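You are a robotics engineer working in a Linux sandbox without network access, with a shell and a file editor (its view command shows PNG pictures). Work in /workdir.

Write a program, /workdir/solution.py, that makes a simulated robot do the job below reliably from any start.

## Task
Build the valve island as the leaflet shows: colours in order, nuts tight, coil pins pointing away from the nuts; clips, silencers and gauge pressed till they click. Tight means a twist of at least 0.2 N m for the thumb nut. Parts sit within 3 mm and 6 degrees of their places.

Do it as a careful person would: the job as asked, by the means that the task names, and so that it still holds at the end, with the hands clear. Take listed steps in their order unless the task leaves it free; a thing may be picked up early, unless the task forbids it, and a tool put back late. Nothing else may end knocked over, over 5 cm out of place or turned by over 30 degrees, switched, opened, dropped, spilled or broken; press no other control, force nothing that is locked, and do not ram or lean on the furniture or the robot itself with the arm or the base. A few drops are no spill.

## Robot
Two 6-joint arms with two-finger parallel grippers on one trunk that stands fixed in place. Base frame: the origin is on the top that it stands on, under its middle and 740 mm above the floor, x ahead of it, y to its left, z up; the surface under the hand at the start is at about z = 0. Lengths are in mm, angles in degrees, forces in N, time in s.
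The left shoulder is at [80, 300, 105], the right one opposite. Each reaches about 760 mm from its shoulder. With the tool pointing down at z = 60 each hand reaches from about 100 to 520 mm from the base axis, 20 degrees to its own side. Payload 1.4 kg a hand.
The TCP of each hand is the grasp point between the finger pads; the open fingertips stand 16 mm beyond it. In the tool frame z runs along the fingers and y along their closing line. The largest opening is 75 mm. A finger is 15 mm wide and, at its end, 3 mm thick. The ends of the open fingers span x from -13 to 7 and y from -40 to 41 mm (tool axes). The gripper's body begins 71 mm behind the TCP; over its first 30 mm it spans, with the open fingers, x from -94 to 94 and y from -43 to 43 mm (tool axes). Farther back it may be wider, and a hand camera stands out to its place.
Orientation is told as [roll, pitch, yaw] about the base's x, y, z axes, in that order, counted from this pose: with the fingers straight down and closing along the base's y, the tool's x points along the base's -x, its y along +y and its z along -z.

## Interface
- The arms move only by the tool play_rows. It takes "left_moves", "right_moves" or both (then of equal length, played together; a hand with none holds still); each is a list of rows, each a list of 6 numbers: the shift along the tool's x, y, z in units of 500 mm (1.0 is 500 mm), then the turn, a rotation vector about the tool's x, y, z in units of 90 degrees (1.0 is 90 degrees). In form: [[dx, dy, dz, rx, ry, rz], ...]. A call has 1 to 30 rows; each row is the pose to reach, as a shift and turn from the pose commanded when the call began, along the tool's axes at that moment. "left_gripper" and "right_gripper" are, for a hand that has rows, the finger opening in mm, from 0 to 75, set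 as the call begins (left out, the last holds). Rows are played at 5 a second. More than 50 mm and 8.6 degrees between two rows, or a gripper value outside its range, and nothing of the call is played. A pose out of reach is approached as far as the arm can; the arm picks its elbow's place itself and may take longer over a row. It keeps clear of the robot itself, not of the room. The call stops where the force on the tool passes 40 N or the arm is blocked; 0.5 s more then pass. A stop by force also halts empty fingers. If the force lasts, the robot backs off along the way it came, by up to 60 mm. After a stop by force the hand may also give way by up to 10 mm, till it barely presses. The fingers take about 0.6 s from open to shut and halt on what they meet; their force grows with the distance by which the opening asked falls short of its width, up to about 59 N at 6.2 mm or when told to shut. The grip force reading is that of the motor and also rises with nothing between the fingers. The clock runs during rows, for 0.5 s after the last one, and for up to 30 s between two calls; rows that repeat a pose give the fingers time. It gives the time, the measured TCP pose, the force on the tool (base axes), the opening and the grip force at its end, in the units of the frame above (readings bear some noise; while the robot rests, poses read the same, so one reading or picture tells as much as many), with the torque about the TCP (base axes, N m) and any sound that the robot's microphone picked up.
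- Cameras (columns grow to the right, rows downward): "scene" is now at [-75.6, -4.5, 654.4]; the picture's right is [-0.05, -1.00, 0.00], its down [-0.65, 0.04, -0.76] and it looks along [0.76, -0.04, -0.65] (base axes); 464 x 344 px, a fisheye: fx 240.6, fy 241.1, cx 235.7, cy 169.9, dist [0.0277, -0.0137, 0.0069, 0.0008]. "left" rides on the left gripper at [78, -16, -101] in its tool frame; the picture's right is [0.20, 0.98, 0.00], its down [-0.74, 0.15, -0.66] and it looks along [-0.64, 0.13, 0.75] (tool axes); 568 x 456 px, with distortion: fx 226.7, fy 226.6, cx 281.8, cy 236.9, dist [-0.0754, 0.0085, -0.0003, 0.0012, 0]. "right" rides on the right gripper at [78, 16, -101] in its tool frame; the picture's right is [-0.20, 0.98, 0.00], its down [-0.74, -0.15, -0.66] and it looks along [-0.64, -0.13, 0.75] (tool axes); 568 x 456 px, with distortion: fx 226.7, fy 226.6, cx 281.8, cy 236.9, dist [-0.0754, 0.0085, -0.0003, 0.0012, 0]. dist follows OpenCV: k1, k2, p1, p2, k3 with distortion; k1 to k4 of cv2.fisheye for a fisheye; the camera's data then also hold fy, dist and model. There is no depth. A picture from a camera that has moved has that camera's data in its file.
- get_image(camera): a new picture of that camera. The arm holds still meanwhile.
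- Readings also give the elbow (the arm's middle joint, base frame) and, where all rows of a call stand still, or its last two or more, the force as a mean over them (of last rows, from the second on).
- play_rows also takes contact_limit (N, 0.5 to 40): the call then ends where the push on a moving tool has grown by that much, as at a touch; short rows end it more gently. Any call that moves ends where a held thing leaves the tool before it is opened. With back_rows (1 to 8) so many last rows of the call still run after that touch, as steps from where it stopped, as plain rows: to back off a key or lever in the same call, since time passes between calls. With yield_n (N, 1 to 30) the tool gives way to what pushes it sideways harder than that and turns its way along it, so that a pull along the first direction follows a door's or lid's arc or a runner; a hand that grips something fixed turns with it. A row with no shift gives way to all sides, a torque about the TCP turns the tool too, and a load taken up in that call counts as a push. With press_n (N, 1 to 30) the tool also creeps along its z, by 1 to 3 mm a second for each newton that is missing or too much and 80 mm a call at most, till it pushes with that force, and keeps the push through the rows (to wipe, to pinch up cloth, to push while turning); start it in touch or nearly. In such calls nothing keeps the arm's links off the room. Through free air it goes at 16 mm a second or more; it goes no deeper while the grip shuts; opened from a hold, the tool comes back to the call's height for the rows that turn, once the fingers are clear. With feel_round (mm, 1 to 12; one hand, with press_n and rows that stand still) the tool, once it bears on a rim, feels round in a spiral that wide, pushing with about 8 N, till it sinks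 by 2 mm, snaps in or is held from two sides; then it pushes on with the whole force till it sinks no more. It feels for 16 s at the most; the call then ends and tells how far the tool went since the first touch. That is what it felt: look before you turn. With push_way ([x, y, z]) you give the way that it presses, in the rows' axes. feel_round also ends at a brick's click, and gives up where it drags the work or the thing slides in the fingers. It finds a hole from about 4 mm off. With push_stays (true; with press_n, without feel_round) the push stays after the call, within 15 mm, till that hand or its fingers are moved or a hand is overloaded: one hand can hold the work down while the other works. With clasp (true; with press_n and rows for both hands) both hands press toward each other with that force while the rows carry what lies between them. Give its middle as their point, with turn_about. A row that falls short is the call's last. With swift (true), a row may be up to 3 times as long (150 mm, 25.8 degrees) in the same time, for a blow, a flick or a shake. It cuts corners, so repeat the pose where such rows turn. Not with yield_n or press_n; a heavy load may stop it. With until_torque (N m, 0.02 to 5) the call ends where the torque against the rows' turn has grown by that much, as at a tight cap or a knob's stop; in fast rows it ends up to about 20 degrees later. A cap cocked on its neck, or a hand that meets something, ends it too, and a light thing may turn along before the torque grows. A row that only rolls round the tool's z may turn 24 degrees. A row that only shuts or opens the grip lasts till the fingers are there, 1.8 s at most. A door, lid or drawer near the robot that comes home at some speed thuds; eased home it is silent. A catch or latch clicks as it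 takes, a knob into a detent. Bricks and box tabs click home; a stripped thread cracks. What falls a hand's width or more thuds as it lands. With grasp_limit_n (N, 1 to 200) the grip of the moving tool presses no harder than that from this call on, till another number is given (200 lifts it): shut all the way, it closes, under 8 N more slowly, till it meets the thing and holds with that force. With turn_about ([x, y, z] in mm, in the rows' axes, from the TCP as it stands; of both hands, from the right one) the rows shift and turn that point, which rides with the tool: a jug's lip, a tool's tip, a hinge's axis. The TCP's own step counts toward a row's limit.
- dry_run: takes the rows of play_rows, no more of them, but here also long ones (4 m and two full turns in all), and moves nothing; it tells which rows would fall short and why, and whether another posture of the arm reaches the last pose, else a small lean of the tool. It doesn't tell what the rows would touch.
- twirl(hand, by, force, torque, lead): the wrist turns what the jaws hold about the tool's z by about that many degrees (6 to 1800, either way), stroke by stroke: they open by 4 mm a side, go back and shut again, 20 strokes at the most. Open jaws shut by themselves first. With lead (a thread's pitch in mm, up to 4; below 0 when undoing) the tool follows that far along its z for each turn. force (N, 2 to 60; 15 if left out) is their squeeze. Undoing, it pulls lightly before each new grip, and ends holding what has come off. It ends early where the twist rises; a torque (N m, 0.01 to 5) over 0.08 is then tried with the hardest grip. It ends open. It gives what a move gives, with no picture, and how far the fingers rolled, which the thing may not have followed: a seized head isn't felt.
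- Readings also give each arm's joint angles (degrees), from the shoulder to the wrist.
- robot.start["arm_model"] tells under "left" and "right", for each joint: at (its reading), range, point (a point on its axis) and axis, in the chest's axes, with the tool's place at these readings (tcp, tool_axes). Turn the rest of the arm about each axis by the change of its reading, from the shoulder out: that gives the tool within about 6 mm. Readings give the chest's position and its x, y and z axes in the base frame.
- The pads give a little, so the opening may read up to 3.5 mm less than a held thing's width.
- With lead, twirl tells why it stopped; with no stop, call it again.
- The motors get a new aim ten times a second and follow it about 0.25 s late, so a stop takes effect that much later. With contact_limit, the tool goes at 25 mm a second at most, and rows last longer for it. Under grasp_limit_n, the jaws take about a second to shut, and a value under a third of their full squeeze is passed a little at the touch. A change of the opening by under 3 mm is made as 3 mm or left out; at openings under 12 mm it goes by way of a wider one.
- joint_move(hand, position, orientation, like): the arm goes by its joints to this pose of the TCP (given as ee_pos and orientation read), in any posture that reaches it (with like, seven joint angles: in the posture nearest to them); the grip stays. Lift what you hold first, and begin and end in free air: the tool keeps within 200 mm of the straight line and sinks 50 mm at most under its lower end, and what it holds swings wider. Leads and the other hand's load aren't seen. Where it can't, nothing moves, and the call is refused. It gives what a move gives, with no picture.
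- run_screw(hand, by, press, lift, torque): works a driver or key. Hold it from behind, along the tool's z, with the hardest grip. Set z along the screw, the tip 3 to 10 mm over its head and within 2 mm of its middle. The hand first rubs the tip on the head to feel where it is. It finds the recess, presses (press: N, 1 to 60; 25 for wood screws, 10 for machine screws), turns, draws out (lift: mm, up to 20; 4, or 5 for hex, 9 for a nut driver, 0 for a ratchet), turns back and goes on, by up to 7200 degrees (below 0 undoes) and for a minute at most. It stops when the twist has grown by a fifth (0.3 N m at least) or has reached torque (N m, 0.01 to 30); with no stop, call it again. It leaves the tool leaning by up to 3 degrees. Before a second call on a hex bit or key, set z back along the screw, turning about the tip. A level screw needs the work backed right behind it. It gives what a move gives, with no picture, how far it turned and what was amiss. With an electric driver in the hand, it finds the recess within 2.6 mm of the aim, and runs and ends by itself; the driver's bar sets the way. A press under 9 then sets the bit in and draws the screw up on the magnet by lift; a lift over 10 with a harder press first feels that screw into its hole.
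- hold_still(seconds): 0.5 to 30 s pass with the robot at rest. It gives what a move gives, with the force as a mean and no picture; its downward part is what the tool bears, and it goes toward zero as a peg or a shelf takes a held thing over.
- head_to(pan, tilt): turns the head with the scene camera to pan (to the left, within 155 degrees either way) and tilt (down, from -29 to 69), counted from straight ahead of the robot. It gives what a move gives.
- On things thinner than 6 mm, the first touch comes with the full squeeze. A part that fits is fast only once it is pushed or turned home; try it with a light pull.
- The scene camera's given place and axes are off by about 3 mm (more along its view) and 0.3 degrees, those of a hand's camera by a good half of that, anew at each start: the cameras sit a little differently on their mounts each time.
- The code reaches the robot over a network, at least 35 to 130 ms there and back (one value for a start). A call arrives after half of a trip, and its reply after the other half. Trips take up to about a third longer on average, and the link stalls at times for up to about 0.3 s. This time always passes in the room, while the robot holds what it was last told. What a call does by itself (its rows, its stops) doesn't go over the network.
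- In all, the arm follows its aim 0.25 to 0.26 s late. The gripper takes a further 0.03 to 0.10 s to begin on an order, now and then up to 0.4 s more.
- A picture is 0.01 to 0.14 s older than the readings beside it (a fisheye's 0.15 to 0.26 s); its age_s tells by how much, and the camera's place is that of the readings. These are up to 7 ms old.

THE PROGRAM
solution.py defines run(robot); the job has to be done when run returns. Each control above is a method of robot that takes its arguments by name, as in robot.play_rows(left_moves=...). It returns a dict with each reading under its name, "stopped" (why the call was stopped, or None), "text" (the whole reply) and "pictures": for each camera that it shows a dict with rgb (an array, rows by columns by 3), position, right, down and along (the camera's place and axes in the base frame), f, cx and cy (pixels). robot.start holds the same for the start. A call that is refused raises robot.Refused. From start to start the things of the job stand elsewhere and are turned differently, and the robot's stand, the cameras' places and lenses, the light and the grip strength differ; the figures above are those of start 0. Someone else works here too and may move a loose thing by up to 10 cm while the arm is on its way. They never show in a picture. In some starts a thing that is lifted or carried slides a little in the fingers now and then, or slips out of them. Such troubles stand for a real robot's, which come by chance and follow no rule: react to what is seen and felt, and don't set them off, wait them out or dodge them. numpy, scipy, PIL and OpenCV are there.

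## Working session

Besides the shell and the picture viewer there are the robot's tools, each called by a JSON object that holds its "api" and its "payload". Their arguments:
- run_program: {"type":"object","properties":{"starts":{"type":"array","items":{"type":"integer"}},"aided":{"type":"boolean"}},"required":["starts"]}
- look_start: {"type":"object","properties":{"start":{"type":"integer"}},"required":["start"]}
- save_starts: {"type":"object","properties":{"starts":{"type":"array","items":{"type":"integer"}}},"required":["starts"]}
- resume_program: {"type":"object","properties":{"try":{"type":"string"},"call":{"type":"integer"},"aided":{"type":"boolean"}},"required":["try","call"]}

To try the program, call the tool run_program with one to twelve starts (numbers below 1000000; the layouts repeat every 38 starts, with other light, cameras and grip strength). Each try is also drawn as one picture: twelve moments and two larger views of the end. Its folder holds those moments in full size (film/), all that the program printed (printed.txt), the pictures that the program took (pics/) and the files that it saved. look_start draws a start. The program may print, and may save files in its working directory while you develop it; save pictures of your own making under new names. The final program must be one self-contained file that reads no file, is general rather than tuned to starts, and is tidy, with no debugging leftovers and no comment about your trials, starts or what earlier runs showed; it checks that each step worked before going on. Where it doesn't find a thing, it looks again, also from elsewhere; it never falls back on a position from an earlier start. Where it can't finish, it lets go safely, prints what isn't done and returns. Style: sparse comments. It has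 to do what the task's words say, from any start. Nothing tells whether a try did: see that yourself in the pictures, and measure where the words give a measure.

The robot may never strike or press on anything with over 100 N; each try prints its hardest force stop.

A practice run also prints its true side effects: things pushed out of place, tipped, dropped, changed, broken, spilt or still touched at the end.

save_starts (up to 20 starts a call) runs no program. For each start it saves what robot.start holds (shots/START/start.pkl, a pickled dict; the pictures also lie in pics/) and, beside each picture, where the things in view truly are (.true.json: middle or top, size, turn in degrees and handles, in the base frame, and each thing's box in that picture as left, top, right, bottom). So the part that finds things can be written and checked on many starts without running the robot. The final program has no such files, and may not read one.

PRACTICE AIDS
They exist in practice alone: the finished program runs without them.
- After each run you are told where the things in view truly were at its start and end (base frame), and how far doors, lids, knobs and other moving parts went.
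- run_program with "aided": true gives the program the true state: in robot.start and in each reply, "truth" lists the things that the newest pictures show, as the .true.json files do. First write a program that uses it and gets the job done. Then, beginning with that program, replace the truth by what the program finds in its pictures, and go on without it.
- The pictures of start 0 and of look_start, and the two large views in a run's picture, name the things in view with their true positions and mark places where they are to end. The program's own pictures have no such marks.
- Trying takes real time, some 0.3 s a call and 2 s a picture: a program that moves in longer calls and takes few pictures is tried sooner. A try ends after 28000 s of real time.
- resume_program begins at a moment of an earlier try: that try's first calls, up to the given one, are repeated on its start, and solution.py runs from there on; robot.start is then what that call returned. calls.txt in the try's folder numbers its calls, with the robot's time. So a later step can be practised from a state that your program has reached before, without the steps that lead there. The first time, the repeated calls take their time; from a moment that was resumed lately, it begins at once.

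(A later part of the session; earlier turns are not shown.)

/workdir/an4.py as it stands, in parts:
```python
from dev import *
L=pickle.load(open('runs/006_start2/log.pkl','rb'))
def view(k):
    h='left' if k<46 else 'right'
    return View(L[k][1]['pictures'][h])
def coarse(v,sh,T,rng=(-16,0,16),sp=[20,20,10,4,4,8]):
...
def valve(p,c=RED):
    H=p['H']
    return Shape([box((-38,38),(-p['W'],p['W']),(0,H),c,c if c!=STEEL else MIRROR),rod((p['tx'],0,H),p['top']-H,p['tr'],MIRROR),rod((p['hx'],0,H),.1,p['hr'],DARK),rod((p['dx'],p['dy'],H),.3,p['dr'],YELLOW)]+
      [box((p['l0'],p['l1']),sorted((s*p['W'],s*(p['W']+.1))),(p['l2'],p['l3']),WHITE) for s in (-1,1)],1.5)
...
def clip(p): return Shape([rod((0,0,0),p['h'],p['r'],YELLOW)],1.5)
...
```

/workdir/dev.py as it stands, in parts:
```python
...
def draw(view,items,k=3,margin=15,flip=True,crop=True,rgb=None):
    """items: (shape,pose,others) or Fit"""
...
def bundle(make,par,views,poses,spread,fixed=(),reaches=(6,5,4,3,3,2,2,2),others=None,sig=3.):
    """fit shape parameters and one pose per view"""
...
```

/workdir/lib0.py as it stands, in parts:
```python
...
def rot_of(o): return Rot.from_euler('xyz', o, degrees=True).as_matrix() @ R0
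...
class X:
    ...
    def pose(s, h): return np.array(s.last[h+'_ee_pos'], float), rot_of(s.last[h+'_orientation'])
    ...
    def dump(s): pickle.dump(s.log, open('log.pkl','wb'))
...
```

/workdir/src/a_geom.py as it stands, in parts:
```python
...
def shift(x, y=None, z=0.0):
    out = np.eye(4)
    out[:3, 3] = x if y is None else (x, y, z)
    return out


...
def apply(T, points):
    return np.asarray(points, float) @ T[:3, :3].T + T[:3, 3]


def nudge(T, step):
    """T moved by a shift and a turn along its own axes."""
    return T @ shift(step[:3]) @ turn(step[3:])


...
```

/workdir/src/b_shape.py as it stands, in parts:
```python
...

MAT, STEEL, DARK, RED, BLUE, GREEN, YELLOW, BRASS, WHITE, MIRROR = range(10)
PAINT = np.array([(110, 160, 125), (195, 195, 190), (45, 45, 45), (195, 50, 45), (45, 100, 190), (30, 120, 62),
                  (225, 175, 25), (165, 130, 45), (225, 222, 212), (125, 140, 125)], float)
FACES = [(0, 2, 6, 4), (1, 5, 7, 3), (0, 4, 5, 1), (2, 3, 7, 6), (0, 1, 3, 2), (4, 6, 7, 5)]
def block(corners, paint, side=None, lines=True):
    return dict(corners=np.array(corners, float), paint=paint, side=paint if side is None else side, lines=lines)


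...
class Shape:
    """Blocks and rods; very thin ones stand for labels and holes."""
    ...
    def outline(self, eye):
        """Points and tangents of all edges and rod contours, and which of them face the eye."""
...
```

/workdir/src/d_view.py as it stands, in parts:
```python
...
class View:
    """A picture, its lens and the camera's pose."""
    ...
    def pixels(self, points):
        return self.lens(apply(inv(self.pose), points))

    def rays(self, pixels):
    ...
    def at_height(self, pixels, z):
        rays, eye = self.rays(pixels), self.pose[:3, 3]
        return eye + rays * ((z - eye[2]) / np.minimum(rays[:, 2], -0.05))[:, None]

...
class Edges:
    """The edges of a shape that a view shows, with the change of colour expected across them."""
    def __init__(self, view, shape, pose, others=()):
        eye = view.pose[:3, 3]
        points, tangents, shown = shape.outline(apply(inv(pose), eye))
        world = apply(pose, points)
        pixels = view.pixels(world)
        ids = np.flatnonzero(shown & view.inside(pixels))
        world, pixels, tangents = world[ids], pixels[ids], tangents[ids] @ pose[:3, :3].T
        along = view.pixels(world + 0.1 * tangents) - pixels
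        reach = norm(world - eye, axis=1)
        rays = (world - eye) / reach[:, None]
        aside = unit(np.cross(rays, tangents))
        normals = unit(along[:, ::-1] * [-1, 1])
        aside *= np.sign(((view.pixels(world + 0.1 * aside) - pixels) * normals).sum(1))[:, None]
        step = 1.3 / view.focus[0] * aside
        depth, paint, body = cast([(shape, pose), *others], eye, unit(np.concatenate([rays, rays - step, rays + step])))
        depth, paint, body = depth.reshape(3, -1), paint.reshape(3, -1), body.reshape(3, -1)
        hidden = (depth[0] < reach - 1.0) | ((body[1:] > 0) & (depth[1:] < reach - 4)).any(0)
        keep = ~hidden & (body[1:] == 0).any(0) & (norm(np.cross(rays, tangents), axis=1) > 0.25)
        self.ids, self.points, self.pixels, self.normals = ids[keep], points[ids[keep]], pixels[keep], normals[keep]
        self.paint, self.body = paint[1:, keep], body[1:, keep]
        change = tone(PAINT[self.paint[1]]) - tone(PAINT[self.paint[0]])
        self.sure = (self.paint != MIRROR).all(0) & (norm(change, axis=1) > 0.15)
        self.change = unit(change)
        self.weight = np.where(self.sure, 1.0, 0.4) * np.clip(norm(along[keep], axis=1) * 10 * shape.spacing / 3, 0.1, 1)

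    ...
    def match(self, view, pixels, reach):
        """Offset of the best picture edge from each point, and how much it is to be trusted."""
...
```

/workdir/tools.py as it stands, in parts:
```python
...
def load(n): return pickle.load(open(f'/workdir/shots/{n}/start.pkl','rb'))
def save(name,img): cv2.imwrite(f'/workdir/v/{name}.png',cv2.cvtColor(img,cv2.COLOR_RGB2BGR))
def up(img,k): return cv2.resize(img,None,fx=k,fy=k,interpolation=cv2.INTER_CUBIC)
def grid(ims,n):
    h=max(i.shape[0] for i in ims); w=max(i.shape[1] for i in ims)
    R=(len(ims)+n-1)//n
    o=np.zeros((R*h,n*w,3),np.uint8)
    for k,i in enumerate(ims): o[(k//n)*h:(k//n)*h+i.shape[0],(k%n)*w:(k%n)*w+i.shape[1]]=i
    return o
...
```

View /workdir/v/a.png

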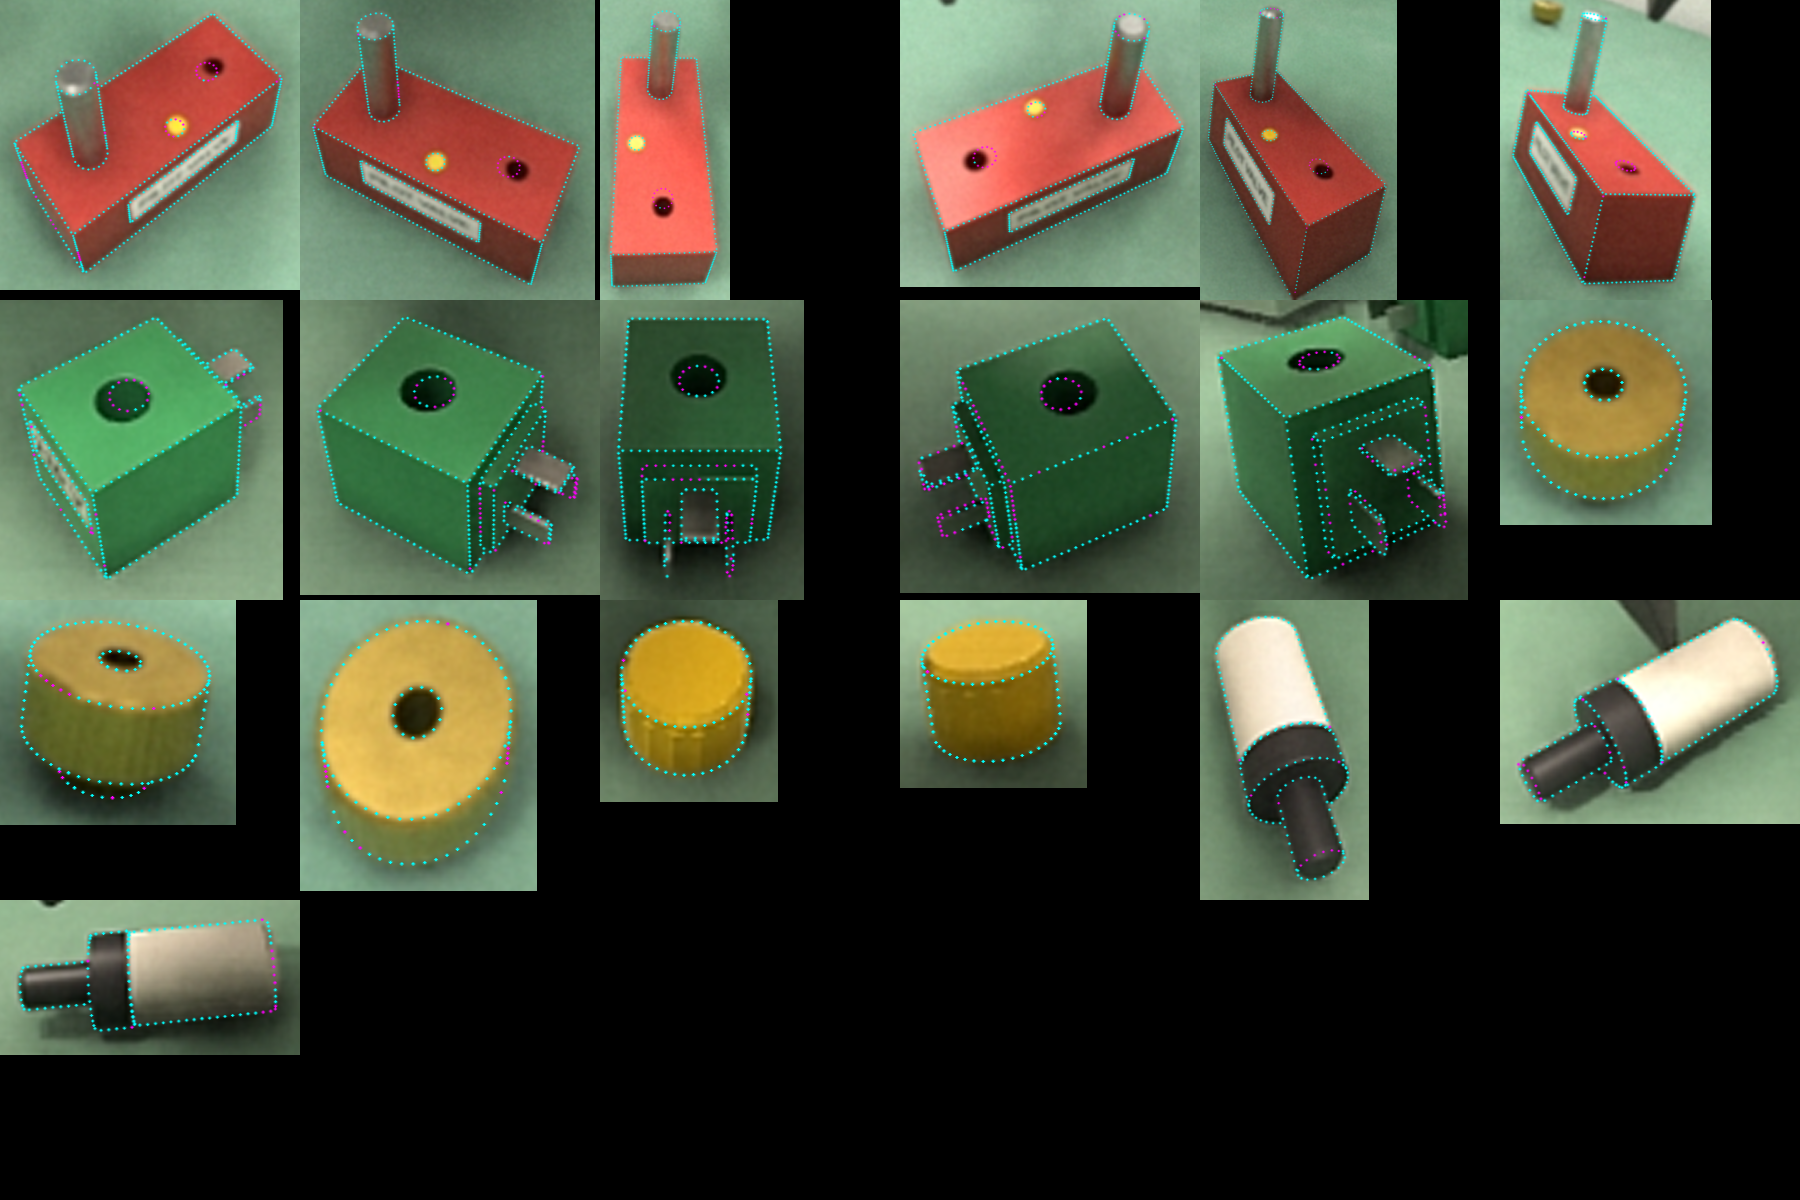

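```bash
cd /workdir; python3 - <<'E'
import re
s=open('src/b_shape.py').read()
s=s.replace("WHITE, MIRROR = range(10)","WHITE, MIRROR, HOLE = range(11)").replace("(125, 140, 125)], float)","(125, 140, 125), (15, 15, 15)], float)")
open('src/b_shape.py','w').write(s)
s=open('src/d_view.py').read()
s=s.replace("""        self.sure = (self.paint""","""        change[(self.paint == HOLE).any(0), 1:] = 0
        self.sure = (self.paint""")
open('src/d_view.py','w').write(s)
s=open('an4.py').read()
s=s.replace("p['hr'],DARK","p['hr'],HOLE").replace("hx=-23","hx=-24").replace("hr=5,","hr=5.5,")
open('an4.py','w').write(s)
E
python3 an4.py | grep med
cat > an5.py <<'E'
from dev import *
L=pickle.load(open('runs/006_start2/log.pkl','rb'))
F=[(o,list(o['pictures'])[0]) for t,o,c in L if t=='pic fing']
ims=[]
for o,h in [F[1],F[7],F[0]]:
    im=o['pictures'][h]['rgb'][::-1,::-1][0:290,100:490].astype(float)
    im=up((np.clip(im/130,0,1)**.8*255).astype(np.uint8),2.4)
    for x in range(100,490,20): cv2.line(im,(int((x-100+.5)*2.4),0),(int((x-100+.5)*2.4),8),(255,0,0)); cv2.putText(im,str(x),(int((x-100)*2.4)-10,20),0,.35,(255,0,0))
    for y in range(0,290,20): cv2.line(im,(0,int((y+.5)*2.4)),(8,int((y+.5)*2.4)),(255,0,0)); cv2.putText(im,str(y),(10,int(y*2.4)+4),0,.35,(255,0,0))
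    ims.append(im); print(h,o[h+'_width'])
t=[]
for n in range(12):
    s=load(n); t.append(up(np.ascontiguousarray(s['pictures']['left']['rgb'][::-1,::-1][215:275,200:380]),1.7))
ims.append(grid(t,3))
save('a',grid(ims,2))
E
python3 an5.py
```

```text
H=29.59(0.16)  W=15.99(0.03)  tx=22.11(0.16)  top=67.92(0.32)  tr=4.89(0.06)  hx=-24.02(0.10)  hr=3.12(0.06)  dx=-1.47(0.14)  dy=8.70(0.13)  dr=2.74(0.09)  l0=-20.08(0.15)  l1=20.81(0.22)  l2=10.85(0.15)  l3=23.98(0.18) | med 0.1
x0=-15.07(0.13)  x1=16.95(0.14)  W=14.08(0.09)  hr=5.23(0.06)  x2=19.81(0.16)  pw=10.06(0.12)  pz0=4.01(0.23)  pz1=25.63(0.15)  x3=29.18(0.21)  ew=3.09(0.07)  ez=21.58(0.13)  lw=11.26(0.65)  lz0=12.39(0.71)  lz1=23.72(0.65)  py=5.64(0.08)  qz0=8.92(0.23)  qz1=15.30(0.19) | med 0.15
h0=6.64(0.38)  r0=6.77(0.91)  r=13.28(0.42)  hr=3.07(0.16) | med 0.19
h0=4.95(0.91)  r0=7.00(2.00)  r=12.72(0.72)  hr=3.27(0.20) | med 0.11
h=13.30(0.59)  r=10.29(0.44) | med 0.19
a=13.22(0.13)  r0=3.98(0.06)  b=20.54(0.14)  r1=9.03(0.09)  r2=8.79(0.06) | med 0.12
left 60.1
left 20.1
right 60.1
```

View /workdir/v/a.png

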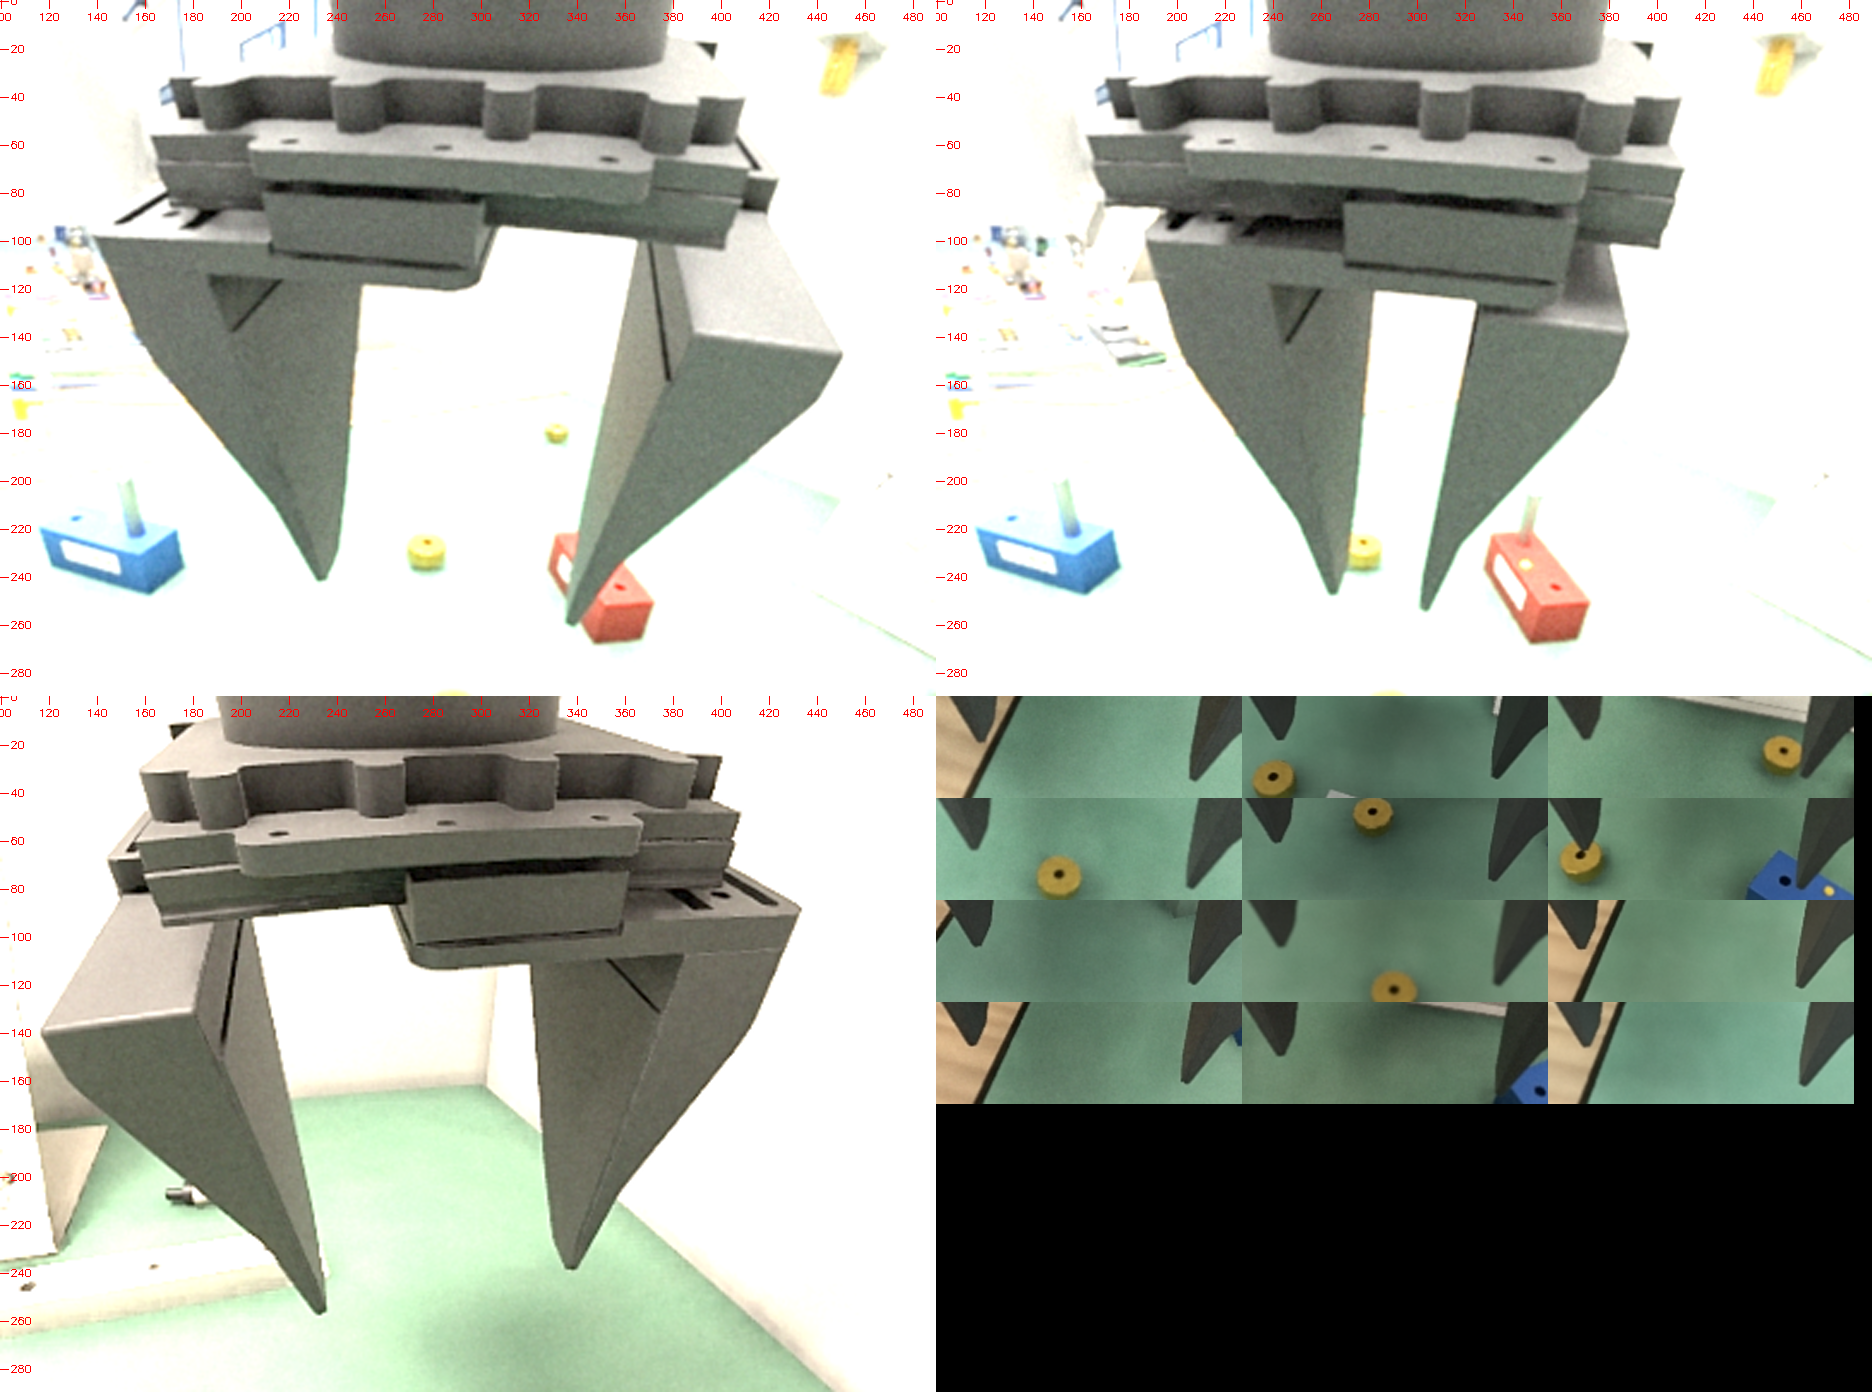

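```bash
cd /workdir; cat > an5.py <<'E'
from dev import *
from lib0 import rot_of
L=pickle.load(open('runs/006_start2/log.pkl','rb'))
F=[(o,list(o['pictures'])[0]) for t,o,c in L if t=='pic fing']
def tv(o,h):
    v=View(o['pictures'][h]); T=shift(o[h+'_ee_pos']); T[:3,:3]=rot_of(o[h+'_orientation']); v.pose=inv(T)@v.pose; return v
a,b=tv(*F[1]),tv(*F[7])
def px(p,off): return [567,455]-np.array([100+(p[0]-off+.5)/2.4-.5,(p[1]+.5)/2.4-.5])
def tri(pa,pb,s):
    ra,rb=a.rays(px(pa,0))[0],b.rays(px(pb,936))[0]
    oa=a.pose[:3,3]-[0,s*30.05,0]; ob=b.pose[:3,3]-[0,s*10.05,0]
    t=np.linalg.lstsq(np.c_[ra,-rb],ob-oa,rcond=None)[0]
    return oa+t[0]*ra, ob+t[1]*rb
for n,pa,pb,s in [('tip',(572,623),(1425,609),-1),('knee',(628,555),(1460,545),-1),('uknee',(817,400),(1612,380),-1),('top',(841,355),(1627,333),-1),('intop',(697,334),(1477,322),-1),
   ('tipL',(321,579),(1333,593),1),('kneeL',(277,505),(1299,522),1),('ukneeL',(137,330),(1180,355),1),('topL',(97,238),(1147,233),1),('backkneeL',(339,545),(1346,560),1),('backtopL',(362,286),(1374,293),1)]:
    print(n,*tri(pa,pb,s))
G=[o for t,o,c in L if t=='pic grip']
save('a',grid([up((np.clip(o['pictures']['left']['rgb'][::-1,::-1][60:340,390:568]/140.,0,1)**.8*255).astype(np.uint8),3) for o in G],3))
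E
python3 an5.py
```

```text
tip [ 6.3  -1.53 10.39] [ 6.4  -1.54 10.45]
knee [  8.5   -6.97 -20.01] [  9.49  -7.05 -19.19]
uknee [  6.54 -24.52 -57.5 ] [  6.57 -24.52 -57.46]
top [  6.28 -24.4  -64.6 ] [  6.24 -24.4  -64.68]
intop [  9.62  -4.37 -66.5 ] [ 10.04  -4.4  -65.7 ]
tipL [ 5.18  1.6  11.99] [ 5.36  1.6  12.1 ]
kneeL [  4.8    7.33 -14.02] [  5.44   7.36 -13.51]
ukneeL [  7.74  20.86 -56.8 ] [  9.25  21.15 -54.88]
topL [  4.24  24.27 -70.37] [  3.81  24.36 -71.59]
backkneeL [-7.54  1.37 13.56] [-6.79  1.41 14.1 ]
backtopL [-52.65   3.1  -37.64] [-52.59   3.1  -37.51]
```

View /workdir/v/a.png

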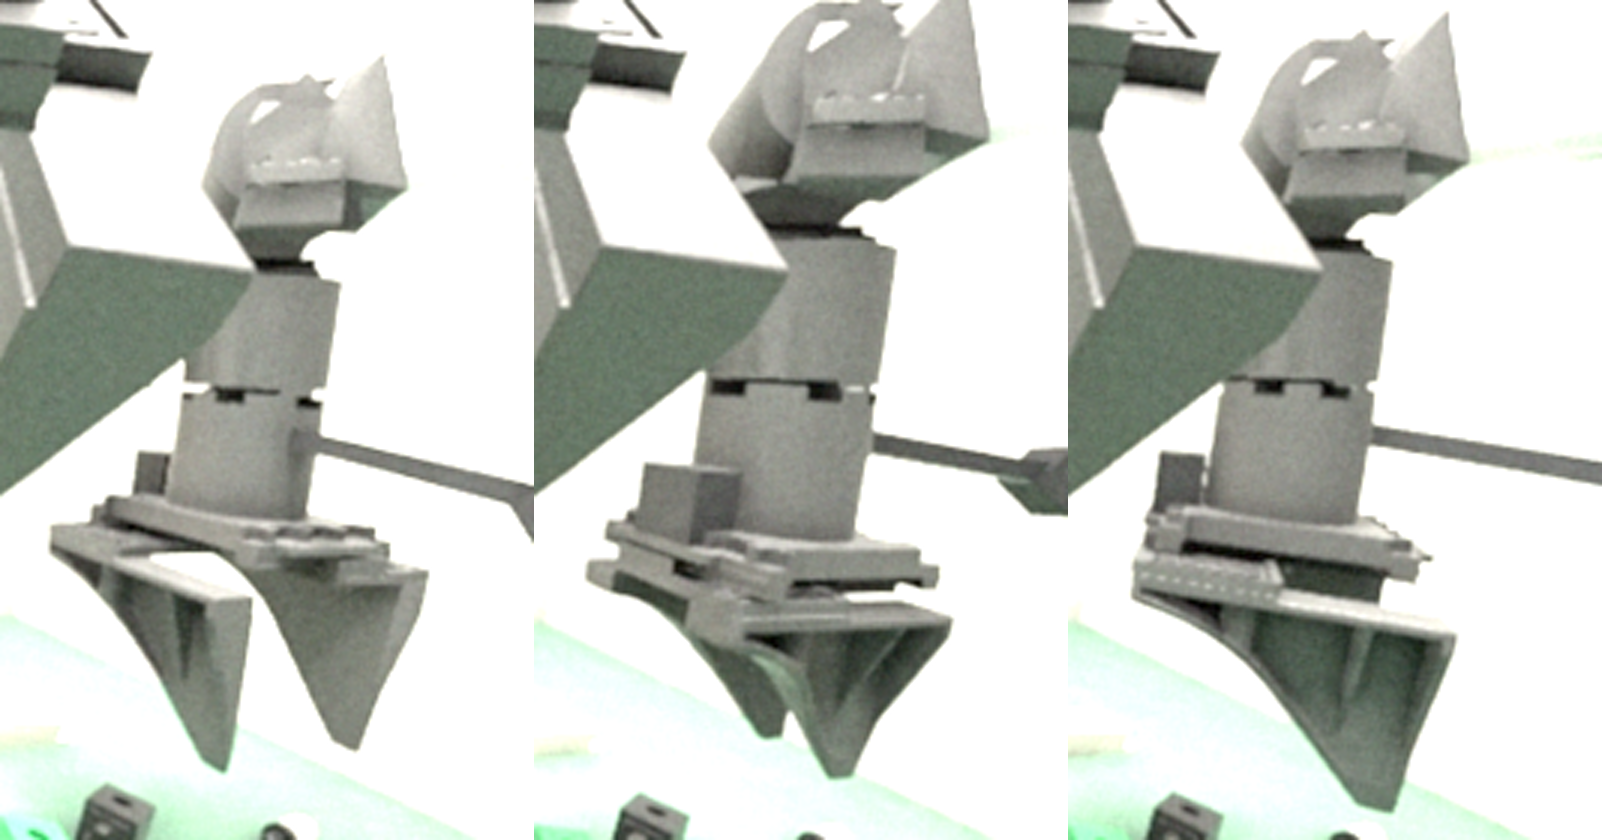

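```bash
cd /workdir; cat >> dev.py <<'E'
def gba(items,par,sig,reaches=(6,5,4,3,3,2,2,2),show=True):
    """items: list of (view, fn(par)->(shape,pose), names of parameters that matter, keep(points)->mask)"""
    names=list(par); par=dict(par); p0=dict(par)
    for reach in reaches:
        rows=[]
        for v,fn,use,keep in items:
            sh,T=fn(par); e=Edges(v,sh,T); off,tr=e.match(v,e.pixels,reach); J=np.zeros((len(off),len(names)))
            n0=len(sh.outline(np.ones(3))[0])
            for k in use:
                s2,T2=fn({**par,k:par[k]+1e-3}); pts=s2.outline(apply(inv(T2),v.pose[:3,3]))[0]
                if len(pts)==n0: J[:,names.index(k)]=((v.pixels(apply(T2,pts[e.ids]))-e.pixels)*e.normals).sum(1)*1e3
            rows.append((J,off,tr*e.weight*(keep(e) if keep else 1)))
        J,off,w0=[np.concatenate(x) for x in zip(*rows)]
        pr=np.array([1/sig(k)**2 for k in names]); dr=np.array([par[k]-p0[k] for k in names]); st=np.zeros(len(names))
        for width in np.linspace(reach,max(reach/3,.7),6):
            w=w0/(1+((off-J@st)/width)**2)**2/.25
            H=J.T@(w[:,None]*J)+np.diag(pr); st=np.linalg.solve(H,J.T@(w*off)-pr*dr)
        for j,k in enumerate(names): par[k]+=st[j]
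    sd=np.sqrt(np.diag(np.linalg.inv(H)))
    if show: print('  '.join(f'{k}={par[k]:.2f}({sd[j]:.2f})' for j,k in enumerate(names) if k[0]!='_'),'| med',np.median(np.abs(off-J@st)[w0>.3]).round(2))
    return par
E
cat > an5.py <<'E'
from dev import *
from lib0 import rot_of
L=pickle.load(open('runs/006_start2/log.pkl','rb'))
F=[(o,list(o['pictures'])[0],'_a') for t,o,c in L if t=='pic fing']
F=[f for f in F if f[0][f[1]+'_width']>5]
for n in range(0,12):
    s=load(n); F+=[(s,'left','_%d'%n),(s,'right','_%d'%n)]
def tv(o,h):
    v=View(o['pictures'][h]); T=shift(o[h+'_ee_pos']); T[:3,:3]=rot_of(o[h+'_orientation']); v.pose=inv(T)@v.pose; v.blind[325:]=1; return v
def hand(p,w):
    out=[]
    for s in (-1,1):
        def seg(za,zb,xa,xb,ta,tb):
            return block([(x[i],s*(w/2+p['y0']+j*t),z) for i in (0,1) for j in (0,1) for z,x,t in ((za,xa,ta),(zb,xb,tb))],DARK)
        xf=p['xf']
        out+=[seg(p['z1'],p['zt'],(xf-8,xf),(xf-8,xf),p['t1'],p['t0']),seg(p['z2'],p['z1'],(xf-8,xf),(xf-8,xf),p['t2'],p['t1']),seg(-66,p['z2'],(xf-8,xf),(xf-8,xf),p['t2'],p['t2']),
          seg(-35,p['zt'],(p['xb1'],xf-8),(p['xb0'],xf-8),3,p['t0'])]
    return Shape(out,3)
par=dict(xf=6.5,zt=13.,z1=-16.,z2=-57.,t0=2.5,t1=7.,t2=24.,xb0=-8.,xb1=-50.,y0=0.)
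geo=list(par); items=[]; cache={}
def H(p,w):
    k=(w,)+tuple(p[g] for g in geo)
    if k not in cache: cache[k]=hand(p,w)
    return cache[k]
for o,h,tag in F:
    ks=[f'{tag}{h}{i}' for i in range(6)]
    for k in ks: par[k]=0.
    v=tv(o,h); w=o[h+'_width']
    def fn(p,ks=ks,w=w,v=v):
        C=shift(v.pose[:3,3]); return H(p,w),C@nudge(np.eye(4),np.array([p[k] for k in ks]))@inv(C)
    items.append((v,fn,geo+ks,lambda e:(e.body<0).any(0)))
par=gba(items,par,lambda k:(1.2 if int(k[-1])<3 else .2) if k[0]=='_' else 3)
A=np.array([[par[k] for k in it[2][-6:]] for it in items[8:]]); print(A.mean(0),A.std(0)); print(A[:8])
save('a',grid([draw(items[i][0],[items[i][1](par)],3) for i in (0,3,7,12)],2))
E
time python3 an5.py
```

```text
xf=6.10(0.25)  zt=11.36(0.10)  z1=-15.78(0.18)  z2=-57.92(0.10)  t0=2.52(0.05)  t1=7.36(0.06)  t2=24.94(0.05)  xb0=-7.00(0.29)  xb1=-40.84(0.28)  y0=0.17(0.03) | med 0.15
[ 0.06  0.06  3.25  0.05  0.02 -0.  ] [1.32 0.94 1.84 0.11 0.11 0.13]
[[-0.7   0.73  0.22  0.27 -0.1   0.49]
 [ 0.05 -0.01  1.36 -0.09 -0.19 -0.08]
 [-0.97 -0.88  4.83  0.03  0.01  0.19]
 [-0.82 -1.66  3.44 -0.01 -0.03  0.06]
 [-0.09  0.35  2.71  0.05  0.04  0.05]
 [ 0.57 -0.04  3.44  0.09 -0.02 -0.09]
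 [-0.01  0.12  1.12  0.01 -0.05  0.04]
 [-0.25 -0.27 -0.26  0.05 -0.1  -0.07]]
real	0m12.634s
user	0m13.987s
sys	0m0.492s
```

View /workdir/v/a.png

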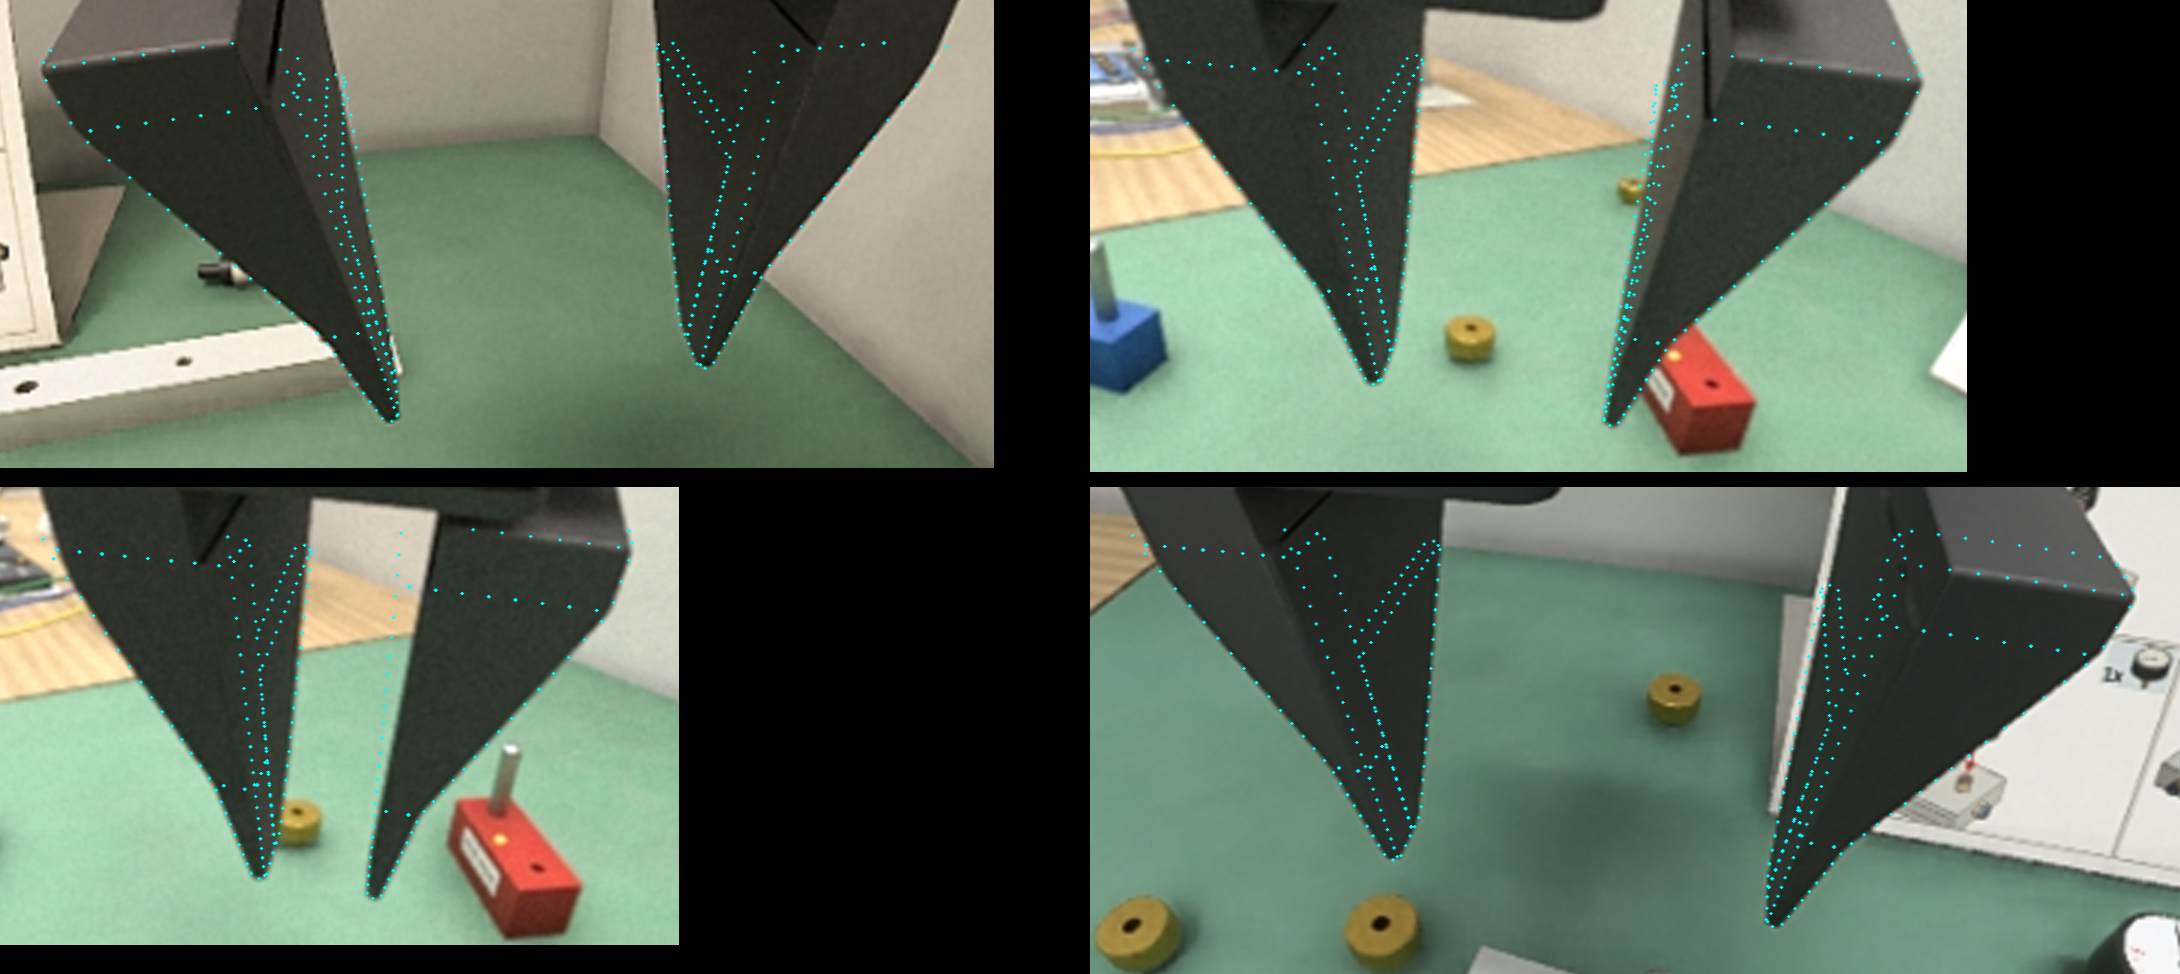

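```bash
cd /workdir; cat > an6.py <<'E'
from dev import *
L=pickle.load(open('runs/005_start2/log.pkl','rb'))
V=[View(o['pictures']['left']) for t,o,c in L if t=='pic man']
def make(p):
    H=32; s=[box((-p['W'],p['W']),(-p['L'],p['L']),(H-p['T'],H),STEEL,MIRROR)]
    for k in range(4):
        y=p['y0']-k*p['pitch']
        s+=[box((p['g0'],p['g1']),(y-p['gw'],y+p['gw']),(H,H+.1),DARK),rod((p['sx'],y,H),p['top']-H,p['sr'],MIRROR),rod((p['px'],y,H),p['ph'],p['pr'],MIRROR)]
        for d in (-1,1): s+=[rod((-p['W'],y+d*p['fy'],p['fz']),p['f1'],p['fr1'],BRASS,-EX,lines=False),rod((-p['W']-p['f1'],y+d*p['fy'],p['fz']),p['f2'],p['fr'],BLUE,-EX)]
    for x,y,c,q in ((p['bx0'],p['by'],BLUE,'b'),(p['bx1'],p['by'],BLUE,'b'),(p['rx'],p['ry'],RED,'r')):
        s+=[rod((x,y,H),p['h1'],p[q+'r1'],BRASS),rod((x,y,H+p['h1']),p['h2'],p[q+'r2'],c),rod((x,y,H+p['h1']+p['h2']),.1,p[q+'r3'],HOLE)]
    return Shape(s)
par,poses=pickle.load(open('man.pkl','rb')); H=par.pop('H')
par={k:v*54/53.45 for k,v in par.items()}; par['T']=30.; par['top']+=32-H*1.01; par['fz']+=32-H*1.01; par['pitch']=54.
poses=[p@shift(0,0,H-32) for p in poses]
for v in V: v.blind[200:]=0
par,poses=bundle(make,par,V,poses,[30,30,30,10,10,10],fixed=['pitch','fr1'],reaches=(4,3,2,2,2))
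for v,p in zip(V,poses): v.pose=inv(p)@v.pose
pickle.dump([v.pose for v in V],open('man_cams.pkl','wb'))
def pick(i,u,v): return V[i].pose[:3,3],V[i].rays([567-u,455-v])[0]
def tri(*obs):
    A=np.zeros((3,3));b=np.zeros(3)
    for o in obs:
        p,d=pick(*o); M=np.eye(3)-np.outer(d,d); A+=M; b+=M@p
    return np.linalg.solve(A,b)
print('leaf BR',tri((1,1060-568,254),(3,368,693-456),(7,1059-568,1282-912),(8,1583-1136,1211-912)))
print('leaf BL',tri((0,184,214),(2,1262-1136,192),(3,93,633-456),(5,1246-1136,740-456)))
print('leaf TR',tri((0,466,63),(1,1107-568,12),(2,1591-1136,21),(8,1576-1136,1042-912)))
def leaf(p): return Shape([box((0,3),(-p['w'],p['w']),(0,p['h']),WHITE)],6),shift(p['x'],p['y'],p['z'])@rz(p['yaw'])@ry(p['lean'])
def valve(p): return Shape([box((-38,38),(-16,16),(0,30),RED),rod((22,0,30),38.5,5,MIRROR),rod((-24,0,30),.1,3.2,HOLE)]),shift(p['x'],p['y'],p['z'])@rz(p['yaw'])
def coil(p): return Shape([box((-15,17),(-14,14),(0,30),GREEN),rod((0,0,30),.1,5.25,HOLE)]),shift(p['x'],p['y'],p['z'])@rz(p['yaw'])
def rail(p): return Shape([box((-p['w'],p['w']),(-p['l'],p['l']),(0,p['h']),WHITE)]+[rod((0,s*p['d'],p['h']),.1,p['r' if s else 'r0'],HOLE) for s in (-1,0,1)]),shift(p['x'],p['y'],p['z'])@rz(p['yaw'])
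def gauge(p): return Shape([rod((0,0,p['a']),43-p['a'],21,DARK),rod((0,0,43),.1,p['r'],WHITE),rod((0,0,0),p['b'],p['r0'],BRASS),rod((0,0,p['b']),p['a']-p['b'],p['r1'],BRASS)],1.5),shift(p['x'],p['y'],p['z'])
f=lambda **k:{a:float(b) for a,b in k.items()}
g=tri((1,872-568,231),(3,163,658-456),(6,1210-1136+308,1193-912),(7,871-568,1107-912)); print('gauge',g)
r=tri((3,431,720-456),(2,1624-1136,288)); print('rail',r)
out=[]
for fn,par,ids in [(valve,f(x=37,y=259,z=0,yaw=65),[0,1,8,9]),(coil,f(x=-16,y=-213,z=0,yaw=155),[0,2,3]),(gauge,f(x=g[0],y=g[1],z=g[2]-43,a=25,r=19,b=14,r0=3,r1=7),[0,1,3,4,5,6,7,8,9,10]),(rail,f(x=r[0],y=r[1],z=0,yaw=0,w=13,l=78,h=20,d=58,r=4.5,r0=3.5),[0,2,3,4,7,8])]:
    par=gba([(V[i],fn,list(par),None) for i in ids],par,lambda k:5,reaches=(10,8,6,4,3,2,2)); out+=[draw(V[i],[fn(par)],4,5) for i in ids[:5] if fn in(gauge,rail)]
save('a',grid([o[:260,:380] for o in out],5))
E
time python3 an6.py
```

```text
W=44.55(0.03)  L=149.51(0.05)  y0=114.87(0.05)  g0=-15.60(0.03)  g1=13.93(0.03)  gw=14.74(0.02)  sx=-23.85(0.04)  top=76.18(0.10)  sr=2.86(0.02)  px=22.25(0.06)  ph=7.65(0.11)  pr=2.89(0.04)  fy=9.96(0.03)  fz=14.45(0.05)  f1=6.19(0.04)  f2=5.01(0.04)  fr=5.90(0.02)  bx0=-27.82(0.04)  bx1=28.06(0.05)  by=-92.09(0.05)  rx=0.07(0.05)  ry=-127.03(0.06)  h1=11.57(0.05)  h2=2.64(0.06)  br1=8.30(0.03)  br2=7.88(0.03)  br3=3.86(0.03)  rr1=7.33(0.04)  rr2=6.92(0.04)  rr3=2.87(0.05)  T=28.41(0.07) | med 0.15
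leaf BR [ 165.85 -218.23    5.23]
leaf BL [180.9  203.33   0.44]
leaf TR [ 294.25 -210.19  261.89]
gauge [110.29  16.89  38.07]
rail [  82.79 -256.39   44.71]
x=37.08(0.31)  y=266.71(0.57)  z=-0.33(0.31)  yaw=76.37(0.20) | med 0.4
x=-20.97(0.07)  y=-203.95(0.11)  z=-0.37(0.17)  yaw=154.91(0.20) | med 0.19
x=111.67(0.08)  y=18.67(0.04)  z=-0.45(0.08)  a=25.19(0.11)  r=18.76(0.03)  b=14.22(0.55)  r0=2.33(0.19)  r1=7.31(0.42) | med 0.26
x=107.50(0.39)  y=-280.85(0.39)  z=-9.75(0.40)  yaw=0.90(0.14)  w=9.63(0.16)  l=92.54(0.30)  h=12.29(0.43)  d=69.06(0.42)  r=10.08(0.30)  r0=11.41(0.41) | med 0.6
real	0m14.522s
user	0m14.902s
sys	0m0.243s
```

View /workdir/v/a.png

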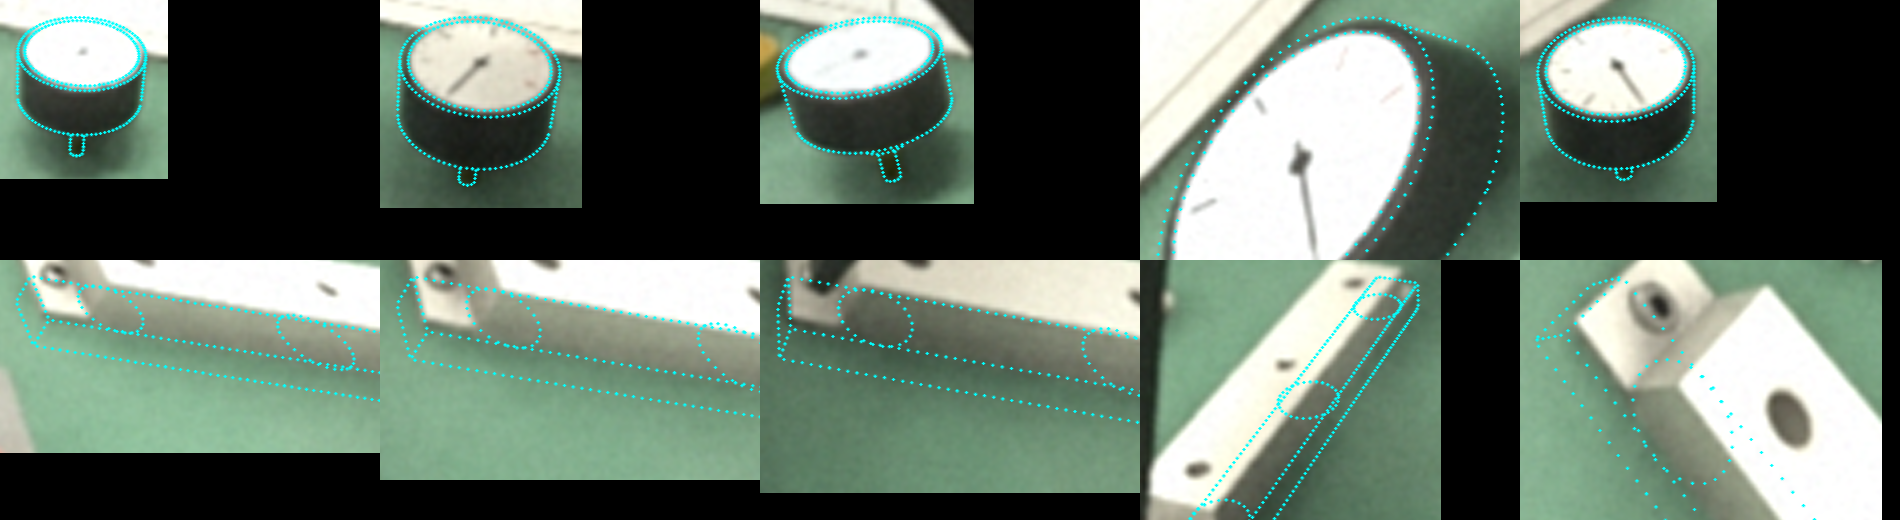

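```bash
cd /workdir; cat > an7.py <<'E'
from dev import *
L=pickle.load(open('runs/005_start2/log.pkl','rb'))
V=[View(o['pictures']['left']) for t,o,c in L if t=='pic man']
for v,p in zip(V,pickle.load(open('man_cams.pkl','rb'))): v.pose=p
f=lambda **k:{a:float(b) for a,b in k.items()}
c=V[3].at_height([[567-431,455-(720-456)],[567-368,455-(711-456)]],20); print(c)
def leaf(p): return Shape([box((0,1),(-p['w'],p['w']),(0,p['h']),WHITE)],6),shift(p['x'],p['y'],p['z'])@rz(p['yaw'])@ry(p['lean'])
def rail(p): return Shape([box((-p['w'],p['w']),(-p['l'],p['l']),(0,p['h']),WHITE),box((-p['w2'],p['w2']),(-p['l2'],p['l2']),(0,2),WHITE)]+[rod((0,s*p['d'],p['h']),.1,p['r' if s else 'r0'],HOLE) for s in (-1,0,1)]),shift(p['x'],p['y'],0)@rz(p['yaw'])
out=[]
for fn,par,ids in [(leaf,f(x=173,y=-7,z=2,yaw=-2,w=210,h=288,lean=26),[0,1,2,3,5,8,9]),(rail,f(x=c[0,0],y=c[0,1],yaw=0,w=13,l=75,h=20,d=55,r=4.5,r0=3.5,w2=11,l2=92),[0,2,3,4,7,8])]:
    par=gba([(V[i],fn,list(par),None) for i in ids],par,lambda k:5,reaches=(10,8,6,4,3,2,2)); out+=[draw(V[i],[fn(par)],1 if fn==leaf else 2,5) for i in ids[:4]]
save('a',grid([o[:300,:400] for o in out],4))
E
python3 an7.py; sed -i 's/xf=6.5,zt=13.,z1=-16.,z2=-57.,t0=2.5,t1=7.,t2=24.,xb0=-8.,xb1=-50.,y0=0./xf=6.1,zt=14.6,z1=-12.5,z2=-54.7,t0=2.5,t1=7.3,t2=25.,xb0=-7.,xb1=-42.,y0=0.,yb=2.,z3=-62.7/; s/seg(-66,/seg(p["z3"],/; s/def seg(za,zb,xa,xb,ta,tb):/def seg(za,zb,xa,xb,ta,tb,yb=0):/; s/s\*(w\/2+p\[.y0.\]+j\*t),z) for i in (0,1) for j in (0,1) for z,x,t in ((za,xa,ta),(zb,xb,tb))/s*(w\/2+p["y0"]+j*t+y),z) for i in (0,1) for j in (0,1) for z,x,t,y in ((za,xa,ta,yb),(zb,xb,tb,0))/; s/,3,p\[.t0.\])\]/,3,p["t0"],p["yb"])]/; s/range(0,12)/range(0,30)/' an5.py; python3 an5.py | head -2
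```

```text
[[ 114.03 -279.14   20.  ]
 [ 109.64 -210.68   20.  ]]
x=173.23(0.15)  y=-7.00(0.10)  z=4.15(0.10)  yaw=-1.94(0.03)  w=210.71(0.11)  h=300.30(0.31)  lean=29.91(0.05) | med 0.2
x=115.61(0.10)  y=-280.36(0.14)  yaw=0.06(0.06)  w=15.37(0.06)  l=78.23(0.14)  h=18.96(0.10)  d=62.20(0.17)  r=3.97(0.12)  r0=2.85(0.25)  w2=14.39(0.17)  l2=91.78(0.17) | med 0.34
xf=6.29(0.17)  zt=13.41(0.13)  z1=-13.23(0.16)  z2=-55.37(0.11)  t0=2.85(0.03)  t1=7.61(0.04)  t2=25.23(0.04)  xb0=-6.58(0.19)  xb1=-47.80(0.23)  y0=-0.14(0.03)  yb=1.94(0.04)  z3=-63.17(0.10) | med 0.11
[-0.01  0.01  0.93  0.05  0.05  0.02] [1.43 1.05 1.74 0.09 0.09 0.08]
```

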